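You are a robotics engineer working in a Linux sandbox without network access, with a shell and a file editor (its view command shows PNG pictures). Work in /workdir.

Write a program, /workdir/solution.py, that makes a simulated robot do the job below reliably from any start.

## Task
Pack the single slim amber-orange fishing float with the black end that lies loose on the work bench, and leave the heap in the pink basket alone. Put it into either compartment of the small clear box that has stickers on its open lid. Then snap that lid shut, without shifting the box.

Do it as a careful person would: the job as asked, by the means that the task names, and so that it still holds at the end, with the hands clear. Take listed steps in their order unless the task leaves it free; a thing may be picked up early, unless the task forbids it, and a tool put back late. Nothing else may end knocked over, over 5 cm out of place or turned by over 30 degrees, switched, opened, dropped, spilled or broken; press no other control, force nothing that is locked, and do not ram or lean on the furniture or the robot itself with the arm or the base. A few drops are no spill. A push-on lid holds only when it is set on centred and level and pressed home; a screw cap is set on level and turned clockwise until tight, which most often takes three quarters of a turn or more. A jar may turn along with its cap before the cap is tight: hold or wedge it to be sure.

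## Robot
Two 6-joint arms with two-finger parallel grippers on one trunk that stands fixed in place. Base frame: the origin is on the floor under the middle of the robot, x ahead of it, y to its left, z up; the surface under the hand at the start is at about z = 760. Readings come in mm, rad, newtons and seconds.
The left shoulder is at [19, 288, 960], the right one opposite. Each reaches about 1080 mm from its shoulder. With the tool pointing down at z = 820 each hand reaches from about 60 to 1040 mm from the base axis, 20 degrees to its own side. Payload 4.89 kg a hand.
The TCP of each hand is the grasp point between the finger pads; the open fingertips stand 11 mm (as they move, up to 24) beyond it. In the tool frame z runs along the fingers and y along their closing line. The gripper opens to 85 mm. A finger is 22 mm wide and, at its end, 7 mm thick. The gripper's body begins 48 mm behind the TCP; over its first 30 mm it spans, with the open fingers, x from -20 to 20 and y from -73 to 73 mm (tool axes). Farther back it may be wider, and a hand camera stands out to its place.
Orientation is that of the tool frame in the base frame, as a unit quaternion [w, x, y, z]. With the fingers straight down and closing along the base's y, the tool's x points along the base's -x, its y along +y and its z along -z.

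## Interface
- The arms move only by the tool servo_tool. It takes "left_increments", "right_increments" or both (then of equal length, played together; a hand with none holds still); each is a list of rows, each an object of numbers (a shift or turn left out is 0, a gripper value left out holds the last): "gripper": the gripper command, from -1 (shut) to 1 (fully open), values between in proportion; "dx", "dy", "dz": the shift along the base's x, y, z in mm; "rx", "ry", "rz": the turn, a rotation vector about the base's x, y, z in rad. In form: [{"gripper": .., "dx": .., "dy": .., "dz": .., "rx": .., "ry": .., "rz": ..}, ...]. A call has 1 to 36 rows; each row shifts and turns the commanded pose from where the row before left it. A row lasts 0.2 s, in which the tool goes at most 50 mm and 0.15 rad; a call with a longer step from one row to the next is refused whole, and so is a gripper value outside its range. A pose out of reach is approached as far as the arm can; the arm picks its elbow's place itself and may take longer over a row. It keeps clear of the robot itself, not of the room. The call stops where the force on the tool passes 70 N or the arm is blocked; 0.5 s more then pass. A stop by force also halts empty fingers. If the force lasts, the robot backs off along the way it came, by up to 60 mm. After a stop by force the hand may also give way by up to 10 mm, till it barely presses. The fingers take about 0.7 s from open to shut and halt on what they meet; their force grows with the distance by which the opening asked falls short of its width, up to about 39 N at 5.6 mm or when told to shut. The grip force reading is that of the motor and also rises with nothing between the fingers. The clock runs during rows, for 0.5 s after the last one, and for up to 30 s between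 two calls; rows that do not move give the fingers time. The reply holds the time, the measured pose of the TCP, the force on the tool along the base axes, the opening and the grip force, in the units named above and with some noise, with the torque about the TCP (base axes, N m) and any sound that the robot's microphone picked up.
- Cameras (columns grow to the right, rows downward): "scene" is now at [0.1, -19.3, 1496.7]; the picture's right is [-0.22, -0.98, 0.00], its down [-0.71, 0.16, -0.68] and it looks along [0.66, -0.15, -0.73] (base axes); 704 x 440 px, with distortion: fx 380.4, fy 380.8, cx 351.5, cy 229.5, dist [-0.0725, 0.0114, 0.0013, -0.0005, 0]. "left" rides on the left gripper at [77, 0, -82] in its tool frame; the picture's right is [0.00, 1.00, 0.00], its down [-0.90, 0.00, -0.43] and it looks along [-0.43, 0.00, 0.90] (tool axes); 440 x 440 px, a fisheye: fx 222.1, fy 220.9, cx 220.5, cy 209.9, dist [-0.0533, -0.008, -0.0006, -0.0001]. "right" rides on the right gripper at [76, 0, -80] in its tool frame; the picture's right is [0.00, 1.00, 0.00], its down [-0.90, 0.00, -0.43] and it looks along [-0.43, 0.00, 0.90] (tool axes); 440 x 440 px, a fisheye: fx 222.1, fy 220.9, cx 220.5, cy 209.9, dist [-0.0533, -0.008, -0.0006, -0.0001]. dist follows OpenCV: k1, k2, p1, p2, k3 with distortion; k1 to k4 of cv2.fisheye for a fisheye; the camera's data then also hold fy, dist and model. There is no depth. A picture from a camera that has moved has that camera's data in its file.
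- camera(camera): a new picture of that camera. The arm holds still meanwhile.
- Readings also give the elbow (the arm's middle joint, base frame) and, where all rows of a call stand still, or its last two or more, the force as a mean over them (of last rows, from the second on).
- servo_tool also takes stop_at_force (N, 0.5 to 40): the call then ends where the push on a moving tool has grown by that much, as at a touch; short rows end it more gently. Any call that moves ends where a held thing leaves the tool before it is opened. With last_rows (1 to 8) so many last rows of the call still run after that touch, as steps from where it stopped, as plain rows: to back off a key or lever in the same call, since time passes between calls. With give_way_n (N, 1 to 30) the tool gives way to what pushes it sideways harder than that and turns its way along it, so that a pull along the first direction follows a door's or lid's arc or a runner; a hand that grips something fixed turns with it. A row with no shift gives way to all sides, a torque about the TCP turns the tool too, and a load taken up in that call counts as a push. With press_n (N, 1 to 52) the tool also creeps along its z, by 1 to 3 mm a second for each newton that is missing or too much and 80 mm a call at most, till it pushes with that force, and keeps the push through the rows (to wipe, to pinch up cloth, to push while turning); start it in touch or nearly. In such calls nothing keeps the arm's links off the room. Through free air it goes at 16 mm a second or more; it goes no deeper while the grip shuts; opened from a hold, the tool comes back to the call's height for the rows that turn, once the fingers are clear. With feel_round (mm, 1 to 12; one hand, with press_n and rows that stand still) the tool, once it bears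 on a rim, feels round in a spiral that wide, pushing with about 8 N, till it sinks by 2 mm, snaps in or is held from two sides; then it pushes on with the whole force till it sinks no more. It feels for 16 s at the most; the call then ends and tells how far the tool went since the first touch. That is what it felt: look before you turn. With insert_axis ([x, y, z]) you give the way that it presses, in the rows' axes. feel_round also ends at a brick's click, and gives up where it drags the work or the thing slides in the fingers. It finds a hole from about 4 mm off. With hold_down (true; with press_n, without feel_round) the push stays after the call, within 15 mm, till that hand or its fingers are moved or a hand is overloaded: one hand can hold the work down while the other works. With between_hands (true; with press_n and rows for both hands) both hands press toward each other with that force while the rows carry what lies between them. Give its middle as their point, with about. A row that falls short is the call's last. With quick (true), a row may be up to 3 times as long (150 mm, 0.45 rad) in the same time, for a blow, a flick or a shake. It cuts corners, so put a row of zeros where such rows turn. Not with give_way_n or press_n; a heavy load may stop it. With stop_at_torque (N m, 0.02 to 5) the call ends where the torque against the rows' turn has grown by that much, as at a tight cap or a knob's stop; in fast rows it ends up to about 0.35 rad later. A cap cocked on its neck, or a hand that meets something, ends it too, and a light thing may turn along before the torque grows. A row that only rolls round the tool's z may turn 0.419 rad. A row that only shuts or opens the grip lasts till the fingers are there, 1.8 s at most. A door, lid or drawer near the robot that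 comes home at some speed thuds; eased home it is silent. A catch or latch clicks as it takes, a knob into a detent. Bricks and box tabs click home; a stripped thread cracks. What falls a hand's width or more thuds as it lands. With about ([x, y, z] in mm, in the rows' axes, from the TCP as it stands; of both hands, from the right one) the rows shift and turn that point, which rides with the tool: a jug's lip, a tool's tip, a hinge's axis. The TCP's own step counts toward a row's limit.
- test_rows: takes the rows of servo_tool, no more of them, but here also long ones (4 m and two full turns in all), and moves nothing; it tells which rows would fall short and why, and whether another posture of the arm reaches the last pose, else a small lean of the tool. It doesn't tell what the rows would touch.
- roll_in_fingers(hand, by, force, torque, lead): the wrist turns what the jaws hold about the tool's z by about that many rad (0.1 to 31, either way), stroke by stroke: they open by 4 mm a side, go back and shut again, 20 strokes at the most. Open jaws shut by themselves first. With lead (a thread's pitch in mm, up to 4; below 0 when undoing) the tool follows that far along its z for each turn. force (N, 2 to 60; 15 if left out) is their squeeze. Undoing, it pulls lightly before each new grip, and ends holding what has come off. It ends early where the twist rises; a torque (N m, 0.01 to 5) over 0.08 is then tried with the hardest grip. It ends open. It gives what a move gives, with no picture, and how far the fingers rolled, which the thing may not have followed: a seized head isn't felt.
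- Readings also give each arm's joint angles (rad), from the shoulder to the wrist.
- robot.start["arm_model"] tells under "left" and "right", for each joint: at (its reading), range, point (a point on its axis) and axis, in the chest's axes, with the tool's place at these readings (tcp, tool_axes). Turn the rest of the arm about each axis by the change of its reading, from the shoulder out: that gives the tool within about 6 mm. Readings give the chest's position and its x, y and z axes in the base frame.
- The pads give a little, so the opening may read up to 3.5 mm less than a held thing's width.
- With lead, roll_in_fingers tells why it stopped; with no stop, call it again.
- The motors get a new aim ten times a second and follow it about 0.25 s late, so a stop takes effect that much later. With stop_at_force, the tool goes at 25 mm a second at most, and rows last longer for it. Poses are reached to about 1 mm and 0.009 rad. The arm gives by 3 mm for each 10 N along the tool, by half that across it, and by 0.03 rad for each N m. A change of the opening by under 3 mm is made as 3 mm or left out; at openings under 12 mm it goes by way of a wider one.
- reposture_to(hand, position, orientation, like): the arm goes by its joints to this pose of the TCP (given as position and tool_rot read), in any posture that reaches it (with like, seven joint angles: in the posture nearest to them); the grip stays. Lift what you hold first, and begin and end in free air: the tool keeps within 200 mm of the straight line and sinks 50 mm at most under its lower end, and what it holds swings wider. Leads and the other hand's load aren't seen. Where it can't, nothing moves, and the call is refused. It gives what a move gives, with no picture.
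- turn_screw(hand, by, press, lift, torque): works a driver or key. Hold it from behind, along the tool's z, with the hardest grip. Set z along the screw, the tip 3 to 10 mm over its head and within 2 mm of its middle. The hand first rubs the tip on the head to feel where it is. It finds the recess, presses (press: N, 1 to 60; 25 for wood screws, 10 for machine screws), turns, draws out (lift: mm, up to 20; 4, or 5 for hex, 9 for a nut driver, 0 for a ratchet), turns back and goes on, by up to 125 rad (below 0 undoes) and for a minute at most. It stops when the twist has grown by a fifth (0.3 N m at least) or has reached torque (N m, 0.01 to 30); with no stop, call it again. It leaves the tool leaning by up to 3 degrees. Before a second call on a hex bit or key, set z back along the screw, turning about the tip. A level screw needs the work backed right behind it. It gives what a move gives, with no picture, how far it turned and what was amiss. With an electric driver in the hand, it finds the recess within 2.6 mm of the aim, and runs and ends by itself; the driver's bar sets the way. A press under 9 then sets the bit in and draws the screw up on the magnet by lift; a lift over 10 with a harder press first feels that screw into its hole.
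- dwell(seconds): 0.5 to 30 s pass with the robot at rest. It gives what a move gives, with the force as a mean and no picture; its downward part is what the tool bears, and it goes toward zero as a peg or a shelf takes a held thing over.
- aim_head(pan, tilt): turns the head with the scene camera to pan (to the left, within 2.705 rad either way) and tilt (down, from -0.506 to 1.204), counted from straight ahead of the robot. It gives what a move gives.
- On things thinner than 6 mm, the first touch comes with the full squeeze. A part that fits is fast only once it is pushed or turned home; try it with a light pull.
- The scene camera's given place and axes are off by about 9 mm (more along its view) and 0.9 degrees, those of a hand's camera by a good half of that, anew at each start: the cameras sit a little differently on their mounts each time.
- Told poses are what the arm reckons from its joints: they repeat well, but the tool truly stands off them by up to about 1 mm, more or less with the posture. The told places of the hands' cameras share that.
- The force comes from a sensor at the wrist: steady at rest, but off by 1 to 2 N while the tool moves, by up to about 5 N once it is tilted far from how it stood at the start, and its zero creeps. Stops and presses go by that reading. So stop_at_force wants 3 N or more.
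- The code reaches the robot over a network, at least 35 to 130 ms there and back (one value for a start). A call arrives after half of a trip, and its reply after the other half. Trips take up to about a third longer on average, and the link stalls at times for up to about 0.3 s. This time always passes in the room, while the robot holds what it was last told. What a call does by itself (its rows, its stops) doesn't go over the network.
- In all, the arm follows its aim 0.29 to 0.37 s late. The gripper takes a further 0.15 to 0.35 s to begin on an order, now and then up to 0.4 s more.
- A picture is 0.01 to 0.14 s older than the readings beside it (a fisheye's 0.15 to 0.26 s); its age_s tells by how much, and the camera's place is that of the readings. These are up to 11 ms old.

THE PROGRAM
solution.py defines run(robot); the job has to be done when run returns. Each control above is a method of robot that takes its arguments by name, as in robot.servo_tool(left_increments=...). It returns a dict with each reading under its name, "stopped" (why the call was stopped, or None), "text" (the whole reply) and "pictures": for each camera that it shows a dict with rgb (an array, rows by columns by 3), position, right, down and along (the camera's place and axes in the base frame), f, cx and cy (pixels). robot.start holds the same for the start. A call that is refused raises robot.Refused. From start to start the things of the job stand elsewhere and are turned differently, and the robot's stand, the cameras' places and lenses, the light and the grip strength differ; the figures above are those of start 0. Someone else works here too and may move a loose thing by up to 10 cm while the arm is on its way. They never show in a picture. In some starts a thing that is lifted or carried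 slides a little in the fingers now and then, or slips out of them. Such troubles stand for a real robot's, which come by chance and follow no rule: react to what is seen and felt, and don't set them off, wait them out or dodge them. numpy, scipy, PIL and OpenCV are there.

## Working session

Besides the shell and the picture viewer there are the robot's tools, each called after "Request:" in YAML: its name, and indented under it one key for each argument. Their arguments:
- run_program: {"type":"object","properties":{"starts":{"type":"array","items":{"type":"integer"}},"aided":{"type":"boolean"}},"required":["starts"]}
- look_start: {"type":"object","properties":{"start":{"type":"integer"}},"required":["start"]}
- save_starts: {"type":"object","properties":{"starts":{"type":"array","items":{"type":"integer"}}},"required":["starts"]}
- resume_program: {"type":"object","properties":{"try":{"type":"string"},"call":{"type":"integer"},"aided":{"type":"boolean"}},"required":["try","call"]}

Start 0 reads:
time: 0.0
left_position: [546.2, 126.7, 1058.4]
left_tool_rot: [0.001, 0.001, 1.0, 0.0]
left_contact_force: [0.0, 0.0, 0.0]
left_torque: [0.0, 0.0, 0.0]
left_finger_gap: 85.1
left_grip_force: 0.0
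left_joint angles: [0.304, 0.159, 0.0, 1.616, 1.777, 1.571, 0.304]
left_elbow: [121.9, 392.9, 1380.1]
right_position: [636.8, -259.1, 1067.9]
right_tool_rot: [0.0, 0.0, 1.0, 0.0]
right_contact_force: [0.0, 0.0, 0.0]
right_torque: [0.0, 0.0, 0.0]
right_finger_gap: 85.1
right_grip_force: 0.0
right_joint angles: [0.047, 0.23, 0.0, 1.504, 1.735, 1.571, 0.047]
right_elbow: [156.9, -408.1, 1373.9]
chest position: [0.0, -0.1, 960.0]
chest axes: [[1.0, -0.0002, 0.0], [0.0002, 1.0, 0.0], [0.0, 0.0, 1.0]]
head pan, tilt: [-0.22, 0.822]
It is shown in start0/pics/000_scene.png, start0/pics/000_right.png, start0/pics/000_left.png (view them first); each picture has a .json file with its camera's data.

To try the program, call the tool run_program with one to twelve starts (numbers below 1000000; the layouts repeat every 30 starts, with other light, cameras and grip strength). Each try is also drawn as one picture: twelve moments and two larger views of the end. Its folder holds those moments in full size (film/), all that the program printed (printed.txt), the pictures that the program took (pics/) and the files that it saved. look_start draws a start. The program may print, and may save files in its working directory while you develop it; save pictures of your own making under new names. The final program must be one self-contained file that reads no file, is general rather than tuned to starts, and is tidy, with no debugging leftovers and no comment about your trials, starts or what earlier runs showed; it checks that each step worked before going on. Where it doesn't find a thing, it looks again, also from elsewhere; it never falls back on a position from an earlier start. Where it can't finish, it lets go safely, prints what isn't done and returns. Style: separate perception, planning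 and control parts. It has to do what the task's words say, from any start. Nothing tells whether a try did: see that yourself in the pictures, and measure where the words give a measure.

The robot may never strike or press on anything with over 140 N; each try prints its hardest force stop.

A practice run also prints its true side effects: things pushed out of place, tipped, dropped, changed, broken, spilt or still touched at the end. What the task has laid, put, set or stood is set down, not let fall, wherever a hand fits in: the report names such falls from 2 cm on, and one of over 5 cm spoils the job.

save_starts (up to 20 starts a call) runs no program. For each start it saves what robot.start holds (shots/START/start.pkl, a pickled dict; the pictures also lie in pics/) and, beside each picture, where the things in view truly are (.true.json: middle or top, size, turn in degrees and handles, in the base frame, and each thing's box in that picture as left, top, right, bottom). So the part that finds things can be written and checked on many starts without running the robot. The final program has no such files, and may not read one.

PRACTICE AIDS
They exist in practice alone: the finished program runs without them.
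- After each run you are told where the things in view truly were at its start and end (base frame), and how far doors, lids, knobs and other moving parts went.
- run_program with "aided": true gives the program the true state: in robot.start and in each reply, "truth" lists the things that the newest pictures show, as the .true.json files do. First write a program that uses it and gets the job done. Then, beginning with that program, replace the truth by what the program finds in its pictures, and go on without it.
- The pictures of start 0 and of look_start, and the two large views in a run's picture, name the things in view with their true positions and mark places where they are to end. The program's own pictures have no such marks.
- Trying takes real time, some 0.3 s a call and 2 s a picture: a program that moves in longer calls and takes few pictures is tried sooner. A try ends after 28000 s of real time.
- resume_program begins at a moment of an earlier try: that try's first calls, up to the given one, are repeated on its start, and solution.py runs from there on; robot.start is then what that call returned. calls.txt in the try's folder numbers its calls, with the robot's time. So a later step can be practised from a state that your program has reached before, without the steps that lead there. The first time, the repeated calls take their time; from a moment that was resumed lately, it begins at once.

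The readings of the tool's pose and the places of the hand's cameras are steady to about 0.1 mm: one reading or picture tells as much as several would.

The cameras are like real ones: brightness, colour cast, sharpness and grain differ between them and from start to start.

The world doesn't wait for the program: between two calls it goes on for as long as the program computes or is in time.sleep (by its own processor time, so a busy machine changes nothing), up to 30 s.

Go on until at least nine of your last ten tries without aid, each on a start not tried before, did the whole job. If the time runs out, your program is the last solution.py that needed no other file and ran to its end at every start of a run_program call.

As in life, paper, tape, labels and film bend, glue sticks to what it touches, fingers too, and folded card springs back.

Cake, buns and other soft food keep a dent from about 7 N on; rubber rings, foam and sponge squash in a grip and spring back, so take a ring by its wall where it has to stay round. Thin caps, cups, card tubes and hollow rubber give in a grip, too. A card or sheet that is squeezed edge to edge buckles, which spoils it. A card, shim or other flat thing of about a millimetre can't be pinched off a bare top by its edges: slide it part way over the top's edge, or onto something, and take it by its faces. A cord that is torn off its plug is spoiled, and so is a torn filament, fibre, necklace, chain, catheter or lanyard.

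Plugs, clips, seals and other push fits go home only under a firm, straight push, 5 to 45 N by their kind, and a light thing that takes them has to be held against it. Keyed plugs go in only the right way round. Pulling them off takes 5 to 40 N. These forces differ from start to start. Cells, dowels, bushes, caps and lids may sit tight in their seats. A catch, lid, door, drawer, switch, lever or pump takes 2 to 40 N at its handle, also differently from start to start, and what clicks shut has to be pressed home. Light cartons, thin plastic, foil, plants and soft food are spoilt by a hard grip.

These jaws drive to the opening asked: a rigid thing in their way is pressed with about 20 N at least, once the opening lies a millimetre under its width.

```bash
cd /workdir; ls -laR . | head -50; cat start0/pics/*.json; nproc; python3 -c "import cv2,sys,scipy;print(cv2.__version__,sys.version,scipy.__version__)"; pip list 2>/dev/null | head -80
```

```text
.:
total 16
drwxr-xr-x  4 agent agent 4096 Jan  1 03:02 .
drwxr-xr-x 22 root  root  4096 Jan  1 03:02 ..
drwxr-xr-x  2 agent agent 4096 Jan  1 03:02 pics
drwxr-xr-x  3 agent agent 4096 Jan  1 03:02 start0

./pics:
total 8
drwxr-xr-x 2 agent agent 4096 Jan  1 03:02 .
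drwxr-xr-x 4 agent agent 4096 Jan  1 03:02 ..

./start0:
total 12
drwxr-xr-x 3 agent agent 4096 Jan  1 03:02 .
drwxr-xr-x 4 agent agent 4096 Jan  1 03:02 ..
drwxr-xr-x 2 agent agent 4096 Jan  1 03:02 pics

./start0/pics:
total 928
drwxr-xr-x 2 agent agent   4096 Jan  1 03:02 .
drwxr-xr-x 3 agent agent   4096 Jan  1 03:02 ..
-rw-r--r-- 1 agent agent    273 Jan  1  1970 000_left.json
-rw-r--r-- 1 agent agent 240258 Jan  1  1970 000_left.png
-rw-r--r-- 1 agent agent    270 Jan  1  1970 000_right.json
-rw-r--r-- 1 agent agent 255290 Jan  1  1970 000_right.png
-rw-r--r-- 1 agent agent    274 Jan  1  1970 000_scene.json
-rw-r--r-- 1 agent agent 426490 Jan  1  1970 000_scene.png
{"position": [469.4, 127.0, 1139.3], "right": [0.0009, 1.0, -0.0015], "down": [0.9022, -0.0001, 0.4315], "along": [0.4315, -0.0017, -0.9022], "f": 222.1, "cx": 220.5, "cy": 209.9, "fy": 220.9, "dist": [-0.0533, -0.008, -0.0006, -0.0001], "model": "fisheye", "age_s": 0.188}{"position": [561.4, -258.5, 1147.5], "right": [0.0003, 1.0, -0.0008], "down": [0.9022, 0.0, 0.4312], "along": [0.4312, -0.0008, -0.9022], "f": 222.1, "cx": 220.5, "cy": 209.9, "fy": 220.9, "dist": [-0.0533, -0.008, -0.0006, -0.0001], "model": "fisheye", "age_s": 0.217}{"position": [0.1, -19.3, 1496.7], "right": [-0.2191, -0.9757, 0.0], "down": [-0.7145, 0.1604, -0.6809], "along": [0.6644, -0.1492, -0.7323], "f": 380.4, "cx": 351.5, "cy": 229.5, "fy": 380.8, "dist": [-0.0725, 0.0114, 0.0013, -0.0005, 0], "model": "radial", "age_s": 0.016}2
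4.12.0 3.13.15 (main, Aug  5 2026, 12:25:43) [GCC 15.3.0] 1.16.1
```

View /workdir/start0/pics/000_scene.png

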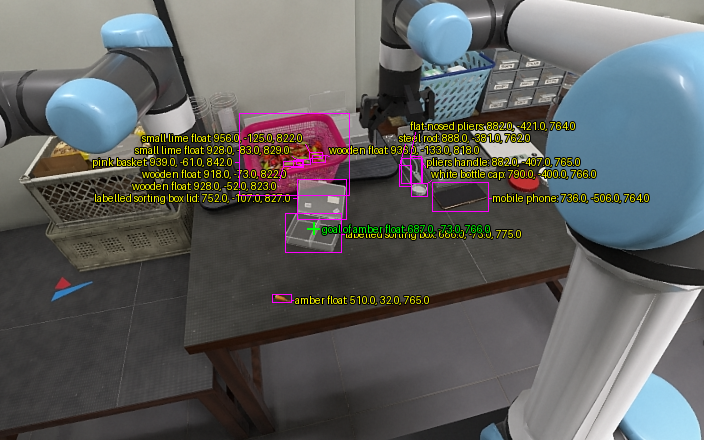

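View /workdir/start0/pics/000_right.png

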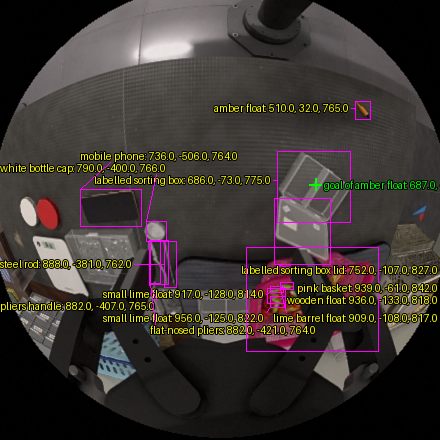

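View /workdir/start0/pics/000_left.png

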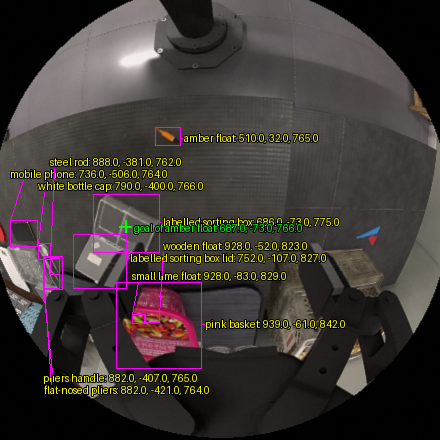

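Request:
save_starts:
  starts: [0,1,2,3,4,5,6,7,8,9,10,11,12,13,14,15,16,17,18,19]

```text
shots/0: start.pkl, pics/000_scene.true.json, pics/000_right.true.json, pics/000_left.true.json
shots/1: start.pkl, pics/000_scene.true.json, pics/000_right.true.json, pics/000_left.true.json
shots/2: start.pkl, pics/000_scene.true.json, pics/000_right.true.json, pics/000_left.true.json
shots/3: start.pkl, pics/000_scene.true.json, pics/000_right.true.json, pics/000_left.true.json
shots/4: start.pkl, pics/000_scene.true.json, pics/000_right.true.json, pics/000_left.true.json
shots/5: start.pkl, pics/000_scene.true.json, pics/000_right.true.json, pics/000_left.true.json
shots/6: start.pkl, pics/000_scene.true.json, pics/000_right.true.json, pics/000_left.true.json
shots/7: start.pkl, pics/000_scene.true.json, pics/000_right.true.json, pics/000_left.true.json
shots/8: start.pkl, pics/000_scene.true.json, pics/000_right.true.json, pics/000_left.true.json
shots/9: start.pkl, pics/000_scene.true.json, pics/000_right.true.json, pics/000_left.true.json
shots/10: start.pkl, pics/000_scene.true.json, pics/000_right.true.json, pics/000_left.true.json
shots/11: start.pkl, pics/000_scene.true.json, pics/000_right.true.json, pics/000_left.true.json
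shots/12: start.pkl, pics/000_scene.true.json, pics/000_right.true.json, pics/000_left.true.json
shots/13: start.pkl, pics/000_scene.true.json, pics/000_right.true.json, pics/000_left.true.json
shots/14: start.pkl, pics/000_scene.true.json, pics/000_right.true.json, pics/000_left.true.json
shots/15: start.pkl, pics/000_scene.true.json, pics/000_right.true.json, pics/000_left.true.json
shots/16: start.pkl, pics/000_scene.true.json, pics/000_right.true.json, pics/000_left.true.json
shots/17: start.pkl, pics/000_scene.true.json, pics/000_right.true.json, pics/000_left.true.json
shots/18: start.pkl, pics/000_scene.true.json, pics/000_right.true.json, pics/000_left.true.json
shots/19: start.pkl, pics/000_scene.true.json, pics/000_right.true.json, pics/000_left.true.json
```

```bash
cd /workdir; ls -R shots/0; cat shots/0/pics/000_scene.true.json; echo; python3 -c "
import pickle
d=pickle.load(open('shots/0/start.pkl','rb'))
for k,v in d.items():
    if k=='pictures':
        for c,p in v.items(): print(c,{a:(b if a!='rgb' else b.shape) for a,b in p.items()})
    else: print(k,':',v)
"
```

```text
shots/0:
pics
start.pkl

shots/0/pics:
000_left.json
000_left.png
000_left.true.json
000_right.json
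000_right.png
000_right.true.json
000_scene.json
000_scene.png
000_scene.true.json
{"time_s": 0.0, "things": [{"name": "amber float", "centre": [510.0, 32.0, 765.0], "size": [49.0, 9.0, 9.0], "yaw": -125.0, "tilt": 1, "foot_top_z": [760.0, 770.0], "box": [272, 294, 291, 302]}, {"name": "labelled sorting box", "centre": [686.0, -73.0, 775.0], "size": [126.0, 90.0, 30.0], "yaw": -118.0, "tilt": 0, "foot_top_z": [760.0, 790.0], "box": [285, 213, 341, 252]}, {"name": "labelled sorting box lid", "centre": [752.0, -107.0, 827.0], "handles": [[770.0, -117.0, 868.0]], "moves": "turns", "axis": [0.47, 0.88, 0.0], "pivot": [727.0, -94.0, 790.0], "now": 120.1, "shut_open": [0.0, 182.0], "box": [297, 179, 346, 219]}, {"name": "white bottle cap", "centre": [790.0, -400.0, 766.0], "size": [44.0, 43.0, 13.0], "yaw": -90.0, "tilt": 0, "foot_top_z": [760.0, 773.0], "box": [411, 183, 427, 196]}, {"name": "lime barrel float", "centre": [909.0, -108.0, 817.0], "size": [39.0, 12.0, 12.0], "yaw": 79.0, "tilt": 60, "foot_top_z": [809.0, 825.0]}, {"name": "small lime float", "centre": [917.0, -128.0, 814.0], "size": [42.0, 11.0, 11.0], "yaw": 98.0, "tilt": 25, "foot_top_z": [804.0, 825.0]}, {"name": "mobile phone", "centre": [736.0, -506.0, 764.0], "size": [148.0, 70.0, 8.0], "yaw": -84.0, "tilt": 0, "foot_top_z": [760.0, 768.0], "box": [432, 182, 488, 211]}, {"name": "wooden float", "centre": [936.0, -133.0, 818.0], "size": [54.0, 12.0, 12.0], "yaw": 53.0, "tilt": 36, "foot_top_z": [802.0, 835.0], "box": [312, 155, 325, 162]}, {"name": "small lime float", "centre": [928.0, -83.0, 829.0], "size": [42.0, 11.0, 11.0], "yaw": 64.0, "tilt": 134, "foot_top_z": [816.0, 841.0], "box": [296, 159, 310, 164]}, {"name": "steel rod", "centre": [888.0, -381.0, 762.0], "size": [4.0, 140.0, 4.0], "yaw": -87.0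, "tilt": 0, "foot_top_z": [760.0, 764.0], "box": [399, 165, 411, 186]}, {"name": "wooden float", "centre": [918.0, -73.0, 822.0], "size": [54.0, 12.0, 12.0], "yaw": 36.0, "tilt": 39, "foot_top_z": [806.0, 838.0], "box": [293, 160, 303, 167]}, {"name": "pliers handle", "centre": [882.0, -407.0, 765.0], "moves": "turns", "axis": [0.0, 0.0, 1.0], "pivot": [860.0, -416.0, 760.0], "now": 0.0, "shut_open": [0.0, 28.0], "box": [401, 158, 422, 183]}, {"name": "small lime float", "centre": [956.0, -125.0, 822.0], "size": [42.0, 11.0, 11.0], "yaw": 55.0, "tilt": 44, "foot_top_z": [810.0, 834.0], "box": [309, 152, 322, 158]}, {"name": "flat-nosed pliers", "centre": [882.0, -421.0, 764.0], "size": [29.0, 131.0, 9.0], "yaw": -90.0, "tilt": 0, "foot_top_z": [760.0, 769.0], "box": [410, 156, 421, 183]}, {"name": "pink basket", "centre": [939.0, -61.0, 842.0], "size": [281.0, 273.0, 105.0], "yaw": -86.0, "tilt": 0, "foot_top_z": [790.0, 895.0], "box": [239, 113, 349, 195]}, {"name": "wooden float", "centre": [928.0, -52.0, 823.0], "size": [54.0, 12.0, 12.0], "yaw": -85.0, "tilt": 92, "foot_top_z": [814.0, 832.0], "box": [283, 161, 302, 166]}]}
stopped : None
text : time: 0.0
left_position: [546.2, 126.7, 1058.4]
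left_tool_rot: [0.001, 0.001, 1.0, 0.0]
left_contact_force: [0.0, 0.0, 0.0]
left_torque: [0.0, 0.0, 0.0]
left_finger_gap: 85.1
left_grip_force: 0.0
left_joint angles: [0.304, 0.159, 0.0, 1.616, 1.777, 1.571, 0.304]
left_elbow: [121.9, 392.9, 1380.1]
right_position: [636.8, -259.1, 1067.9]
right_tool_rot: [0.0, 0.0, 1.0, 0.0]
right_contact_force: [0.0, 0.0, 0.0]
right_torque: [0.0, 0.0, 0.0]
right_finger_gap: 85.1
right_grip_force: 0.0
right_joint angles: [0.047, 0.23, 0.0, 1.504, 1.735, 1.571, 0.047]
right_elbow: [156.9, -408.1, 1373.9]
chest position: [0.0, -0.1, 960.0]
chest axes: [[1.0, -0.0002, 0.0], [0.0002, 1.0, 0.0], [0.0, 0.0, 1.0]]
head pan, tilt: [-0.22, 0.822]
time : 0.0
left_position : [546.2, 126.7, 1058.4]
left_tool_rot : [0.001, 0.001, 1.0, 0.0]
left_contact_force : [0.0, 0.0, 0.0]
left_torque : [0.0, 0.0, 0.0]
left_finger_gap : 85.1
left_grip_force : 0.0
left_joint angles : [0.304, 0.159, 0.0, 1.616, 1.777, 1.571, 0.304]
left_elbow : [121.9, 392.9, 1380.1]
right_position : [636.8, -259.1, 1067.9]
right_tool_rot : [0.0, 0.0, 1.0, 0.0]
right_contact_force : [0.0, 0.0, 0.0]
right_torque : [0.0, 0.0, 0.0]
right_finger_gap : 85.1
right_grip_force : 0.0
right_joint angles : [0.047, 0.23, 0.0, 1.504, 1.735, 1.571, 0.047]
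right_elbow : [156.9, -408.1, 1373.9]
chest position : [0.0, -0.1, 960.0]
chest axes : [[1.0, -0.0002, 0.0], [0.0002, 1.0, 0.0], [0.0, 0.0, 1.0]]
head pan, tilt : [-0.22, 0.822]
scene {'position': array([ 1.0000e-01, -1.9300e+01,  1.4967e+03]), 'right': array([-0.2191, -0.9757,  0.    ]), 'down': array([-0.7145,  0.1604, -0.6809]), 'along': array([ 0.6644, -0.1492, -0.7323]), 'f': 380.4, 'cx': 351.5, 'cy': 229.5, 'fy': 380.8, 'dist': array([-0.0725,  0.0114,  0.0013, -0.0005,  0.    ]), 'model': 'radial', 'age_s': 0.016, 'rgb': (440, 704, 3)}
right {'position': array([ 561.4, -258.5, 1147.5]), 'right': array([ 3.e-04,  1.e+00, -8.e-04]), 'down': array([0.9022, 0.    , 0.4312]), 'along': array([ 4.312e-01, -8.000e-04, -9.022e-01]), 'f': 222.1, 'cx': 220.5, 'cy': 209.9, 'fy': 220.9, 'dist': array([-0.0533, -0.008 , -0.0006, -0.0001]), 'model': 'fisheye', 'age_s': 0.217, 'rgb': (440, 440, 3)}
left {'position': array([ 469.4,  127. , 1139.3]), 'right': array([ 9.0e-04,  1.0e+00, -1.5e-03]), 'down': array([ 9.022e-01, -1.000e-04,  4.315e-01]), 'along': array([ 0.4315, -0.0017, -0.9022]), 'f': 222.1, 'cx': 220.5, 'cy': 209.9, 'fy': 220.9, 'dist': array([-0.0533, -0.008 , -0.0006, -0.0001]), 'model': 'fisheye', 'age_s': 0.188, 'rgb': (440, 440, 3)}
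arm_model : {'left': {'at': [0.30421, 0.15935, 0.0, 1.61565, 1.77605, 1.57045, 0.30351], 'range': [[-2.96706, 2.96706], [-1.65806, 1.95477], [0.0, 0.0], [0.03491, 2.86234], [-1.15192, 4.76475], [-2.96706, 2.96706], [-3.05433, 3.05433]], 'point': [[60.0, 420.0, 0.0], [18.7, 288.3, 0.0], [18.7, 288.3, 0.0], [122.2, 393.1, 419.6], [488.5, 278.1, 340.2], [450.4, 157.0, 340.2], [545.9, 126.9, 240.3]], 'axis': [[0.0, 0.0, -1.0], [0.2996, 0.9541, 0.0], [0.0, 0.0, 0.0], [0.2996, 0.9541, 0.0], [-0.2996, -0.9541, 0.0], [0.9541, -0.2996, 0.0012], [-0.001, 0.0008, 1.0]], 'slides': [False, False, False, False, False, False, False], 'tcp': [546.1, 126.8, 98.2], 'tool_axes': [[-1.0, 0.0007, -0.001], [0.0007, 1.0, -0.0008], [0.001, -0.0008, -1.0]]}, 'right': {'at': [0.04712, 0.23038, 0.0, 1.50412, 1.73503, 1.57115, 0.04712], 'range': [[-2.96706, 2.96706], [-1.65806, 1.95477], [0.0, 0.0], [0.03491, 2.86234], [-1.15192, 4.76475], [-2.96706, 2.96706], [-3.05433, 3.05433]], 'point': [[60.0, -420.0, 0.0], [53.5, -282.2, 0.0], [53.5, -282.2, 0.0], [156.6, -408.4, 413.8], [543.0, -390.3, 349.9], [537.0, -263.4, 349.9], [636.9, -258.7, 250.0]], 'axis': [[0.0, 0.0, 1.0], [-0.047, 0.9989, 0.0], [0.0, 0.0, 0.0], [-0.047, 0.9989, 0.0], [0.047, -0.9989, 0.0], [-0.9989, -0.047, -0.0006], [0.0006, -0.0003, -1.0]], 'slides': [False, False, False, False, False, False, False], 'tcp': [637.0, -258.8, 107.9], 'tool_axes': [[-1.0, 0.0, -0.0006], [0.0, 1.0, -0.0003], [0.0006, -0.0003, -1.0]]}}
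```

```bash
cd /workdir; cat > tab.py <<'E'
import json,pickle,glob,sys
import numpy as np
for s in range(30):
    try: d=pickle.load(open(f'shots/{s}/start.pkl','rb'))
    except: continue
    T={}
    for c in ['scene','left','right']:
        for t in json.load(open(f'shots/{s}/pics/000_{c}.true.json'))['things']:
            T.setdefault(t['name'],t)
    f=T.get('amber float',{});b=T.get('labelled sorting box',{});l=T.get('labelled sorting box lid',{});k=T.get('pink basket',{})
    print(s,'F',f.get('centre'),f.get('size'),f.get('yaw'),'| B',b.get('centre'),b.get('size'),b.get('yaw'),'| L',l.get('now'),l.get('pivot'),l.get('handles'),l.get('shut_open'),'| K',k.get('centre'))
    print('     ',d['left_position'],d['right_position'],d['head pan, tilt'],d['pictures']['scene']['position'],d['chest position'],[n for n in T if 'float' not in n and 'box' not in n])
E
python3 tab.py
python3 -c "
from PIL import Image
for k in range(2):
    W=Image.new('RGB',(704*3,440*4))
    for i in range(10):
        W.paste(Image.open(f'shots/{k*10+i}/pics/000_scene.png'),(704*(i%3),440*(i//3)))
    W.save(f'pics/m{k}.png')
"
```

```text
0 F [510.0, 32.0, 765.0] [49.0, 9.0, 9.0] -125.0 | B [686.0, -73.0, 775.0] [126.0, 90.0, 30.0] -118.0 | L 120.1 [727.0, -94.0, 790.0] [[770.0, -117.0, 868.0]] [0.0, 182.0] | K [939.0, -61.0, 842.0]
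      [546.2, 126.7, 1058.4] [636.8, -259.1, 1067.9] [-0.22, 0.822] [ 1.0000e-01 -1.9300e+01  1.4967e+03] [0.0, -0.1, 960.0] ['white bottle cap', 'mobile phone', 'steel rod', 'pliers handle', 'flat-nosed pliers', 'pink basket']
1 F [575.0, 265.0, 765.0] [49.0, 9.0, 9.0] 176.0 | B [475.0, -87.0, 775.0] [126.0, 90.0, 30.0] -116.0 | L 120.1 [517.0, -107.0, 790.0] [[560.0, -129.0, 868.0]] [0.0, 182.0] | K None
      [554.5, 214.6, 1099.5] [602.0, -326.3, 1030.8] [0.316, 1.038] [ -16.    22.9 1479.1] [0.1, 0.2, 960.0] ['white bottle cap', 'mobile phone', 'pliers handle', 'flat-nosed pliers', 'steel rod', 'swivel bag']
2 F [554.0, 226.0, 765.0] [49.0, 9.0, 9.0] 143.0 | B [563.0, -173.0, 775.0] [126.0, 90.0, 30.0] -57.0 | L 120.1 [601.0, -149.0, 790.0] [[642.0, -123.0, 868.0]] [0.0, 182.0] | K None
      [544.5, 134.8, 1108.1] [636.4, -358.3, 1094.7] [0.311, 0.993] [ -12.6   23.5 1482.5] [-0.2, -0.1, 959.9] ['mobile phone', 'white bottle cap', 'swivel bag', 'pliers handle', 'flat-nosed pliers', 'steel rod']
3 F [751.0, 59.0, 765.0] [49.0, 9.0, 9.0] -127.0 | B [648.0, -189.0, 775.0] [126.0, 90.0, 30.0] 32.0 | L 120.1 [624.0, -150.0, 790.0] [[598.0, -109.0, 868.0]] [0.0, 182.0] | K None
      [628.1, 126.7, 1056.7] [480.8, -375.4, 1035.2] [-0.084, 0.674] [   9.5   -7.9 1510.4] [-0.1, 0.0, 960.0] ['mobile phone']
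4 F [503.0, -45.0, 765.0] [49.0, 9.0, 9.0] -51.0 | B [556.0, 67.0, 775.0] [126.0, 90.0, 30.0] 36.0 | L 120.1 [529.0, 105.0, 790.0] [[501.0, 144.0, 868.0]] [0.0, 182.0] | K None
      [655.8, 411.8, 1021.5] [545.9, -129.8, 1050.4] [0.569, 0.843] [ -12.7   46.9 1494.9] [0.1, -0.1, 960.1] ['maroon bead bag', 'knotted bead bag', 'small paper bag', 'line stop carton']
5 F [817.0, 230.0, 765.0] [49.0, 9.0, 9.0] 146.0 | B [548.0, 41.0, 775.0] [126.0, 90.0, 30.0] -112.0 | L 120.1 [591.0, 24.0, 790.0] [[636.0, 6.0, 868.0]] [0.0, 182.0] | K None
      [549.9, 257.2, 1016.9] [542.2, -143.0, 1103.7] [0.443, 0.925] [ -12.    35.1 1488. ] [-0.2, -0.0, 960.0] []
6 F [511.0, 38.0, 765.0] [49.0, 9.0, 9.0] 34.0 | B [673.0, -230.0, 775.0] [126.0, 90.0, 30.0] 71.0 | L 120.1 [630.0, -215.0, 790.0] [[584.0, -200.0, 868.0]] [0.0, 182.0] | K [939.0, -61.0, 842.0]
      [559.8, 35.2, 1046.0] [553.8, -508.5, 1053.9] [0.033, 0.951] [  -6.     2.6 1485.8] [-0.0, -0.0, 960.0] ['mobile phone', 'white bottle cap', 'red jar lid', 'swivel bag', 'pink basket', 'flat-nosed pliers', 'pliers handle']
7 F [514.0, 92.0, 765.0] [49.0, 9.0, 9.0] 136.0 | B [746.0, -67.0, 775.0] [126.0, 90.0, 30.0] 34.0 | L 120.1 [720.0, -29.0, 790.0] [[693.0, 11.0, 868.0]] [0.0, 182.0] | K None
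      [646.5, 197.8, 1052.0] [613.3, -311.4, 1095.5] [-0.443, 1.051] [ -20.3  -31.3 1478.1] [-0.1, 0.1, 960.2] ['white bottle cap', 'mobile phone']
8 F [739.0, 202.0, 765.0] [49.0, 9.0, 9.0] -44.0 | B [596.0, -266.0, 775.0] [126.0, 90.0, 30.0] 167.0 | L 120.1 [585.0, -311.0, 790.0] [[574.0, -358.0, 868.0]] [0.0, 182.0] | K None
      [549.3, 111.4, 1057.8] [556.2, -432.9, 1011.7] [-0.387, 0.935] [ -10.9  -30.7 1487.1] [-0.2, -0.0, 960.0] ['mobile phone', 'white bottle cap', 'swivel bag', 'red jar lid', 'flat-nosed pliers', 'pliers handle', 'steel rod']
9 F [824.0, -16.0, 765.0] [49.0, 9.0, 9.0] -156.0 | B [543.0, 42.0, 775.0] [126.0, 90.0, 30.0] 179.0 | L 120.1 [543.0, -4.0, 790.0] [[542.0, -52.0, 868.0]] [0.0, 182.0] | K None
      [528.3, 186.8, 1111.3] [502.3, -248.5, 1105.7] [-0.276, 0.881] [  -4.5  -23.  1491.6] [0.0, -0.1, 959.9] []
10 F [827.0, 184.0, 765.0] [49.0, 9.0, 9.0] -147.0 | B [591.0, 125.0, 775.0] [126.0, 90.0, 30.0] -125.0 | L 120.1 [628.0, 99.0, 790.0] [[668.0, 71.0, 868.0]] [0.0, 182.0] | K None
      [529.8, 391.1, 1039.7] [536.1, -163.4, 1037.7] [0.321, 0.742] [   1.9   29.3 1504. ] [-0.1, -0.0, 960.1] ['white bottle cap']
11 F [624.0, 158.0, 765.0] [49.0, 9.0, 9.0] 46.0 | B [640.0, -151.0, 775.0] [126.0, 90.0, 30.0] 90.0 | L 120.1 [593.0, -151.0, 790.0] [[545.0, -151.0, 868.0]] [0.0, 182.0] | K None
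      [601.8, 130.3, 1042.9] [612.1, -397.8, 1077.0] [0.133, 0.67] [   9.2   12.7 1510.7] [-0.0, -0.1, 960.2] ['mobile phone', 'white bottle cap', 'swivel bag', 'flat-nosed pliers', 'pliers handle']
12 F [546.0, -156.0, 765.0] [49.0, 9.0, 9.0] -124.0 | B [564.0, -42.0, 775.0] [126.0, 90.0, 30.0] -22.0 | L 120.1 [581.0, 1.0, 790.0] [[598.0, 46.0, 868.0]] [0.0, 182.0] | K None
      [640.4, 154.8, 1019.0] [686.9, -406.2, 1051.0] [0.223, 0.85] [  -1.6   19.2 1494.3] [0.1, 0.0, 959.9] ['white bottle cap', 'mobile phone', 'pliers handle', 'swivel bag', 'flat-nosed pliers', 'steel rod']
13 F [524.0, 171.0, 765.0] [49.0, 9.0, 9.0] -25.0 | B [519.0, 48.0, 775.0] [126.0, 90.0, 30.0] 79.0 | L 120.1 [473.0, 57.0, 790.0] [[426.0, 66.0, 868.0]] [0.0, 182.0] | K None
      [650.1, 369.0, 1080.6] [579.0, -185.8, 1057.2] [-0.246, 1.121] [ -20.8  -16.5 1473.3] [0.2, 0.1, 959.9] ['knotted bead bag', 'maroon bead bag', 'white bottle cap', 'small paper bag']
14 F [630.0, 184.0, 765.0] [49.0, 9.0, 9.0] 94.0 | B [528.0, 16.0, 775.0] [126.0, 90.0, 30.0] -169.0 | L 120.1 [537.0, -29.0, 790.0] [[546.0, -76.0, 868.0]] [0.0, 182.0] | K None
      [638.7, 268.0, 1075.8] [554.6, -211.0, 1006.6] [-0.298, 0.77] [ 1.2000e+00 -2.6800e+01  1.5015e+03] [0.1, -0.1, 959.7] ['white bottle cap', 'knotted bead bag', 'mobile phone', 'maroon bead bag']
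15 F [664.0, 131.0, 765.0] [49.0, 9.0, 9.0] 0.0 | B [678.0, -154.0, 775.0] [126.0, 90.0, 30.0] 143.0 | L 120.1 [651.0, -191.0, 790.0] [[622.0, -230.0, 868.0]] [0.0, 182.0] | K None
      [587.6, 97.9, 1058.1] [638.3, -396.2, 1082.5] [-0.218, 0.82] [ 3.0000e-01 -1.9100e+01  1.4968e+03] [-0.1, 0.1, 959.8] ['mobile phone', 'white bottle cap', 'pliers handle', 'swivel bag', 'flat-nosed pliers', 'steel rod']
16 F [608.0, -22.0, 765.0] [49.0, 9.0, 9.0] -97.0 | B [484.0, 98.0, 775.0] [126.0, 90.0, 30.0] -85.0 | L 120.1 [530.0, 102.0, 790.0] [[579.0, 106.0, 868.0]] [0.0, 182.0] | K [889.0, -61.0, 842.0]
      [573.4, 320.6, 1067.3] [550.4, -105.2, 1004.2] [0.058, 1.058] [ -13.9    4.1 1477.7] [0.1, 0.0, 960.3] ['pink basket']
17 F [639.0, 175.0, 765.0] [49.0, 9.0, 9.0] 159.0 | B [522.0, 87.0, 775.0] [126.0, 90.0, 30.0] -14.0 | L 120.1 [533.0, 132.0, 790.0] [[545.0, 179.0, 868.0]] [0.0, 182.0] | K None
      [533.8, 390.8, 1092.5] [537.1, -161.1, 1073.4] [-0.079, 0.951] [  -6.3   -6.3 1485.8] [0.1, -0.0, 959.8] []
18 F [782.0, 77.0, 765.0] [49.0, 9.0, 9.0] -165.0 | B [512.0, -155.0, 775.0] [126.0, 90.0, 30.0] -118.0 | L 120.1 [552.0, -176.0, 790.0] [[595.0, -199.0, 868.0]] [0.0, 182.0] | K None
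      [643.2, 201.3, 1087.5] [623.2, -423.8, 1072.0] [-0.216, 1.002] [ -11.3  -16.4 1481.9] [-0.1, 0.0, 960.1] ['white bottle cap', 'mobile phone', 'pliers handle', 'flat-nosed pliers', 'steel rod', 'swivel bag', 'knotted bead bag']
19 F [481.0, -32.0, 765.0] [49.0, 9.0, 9.0] 17.0 | B [624.0, -92.0, 775.0] [126.0, 90.0, 30.0] -169.0 | L 120.1 [632.0, -138.0, 790.0] [[641.0, -185.0, 868.0]] [0.0, 182.0] | K None
      [552.9, 91.4, 1088.6] [627.7, -410.7, 1041.4] [0.222, 0.717] [   5.6   20.7 1506.3] [0.1, -0.1, 960.0] ['mobile phone', 'white bottle cap', 'swivel bag', 'pliers handle', 'flat-nosed pliers', 'steel rod', 'red jar lid']
```

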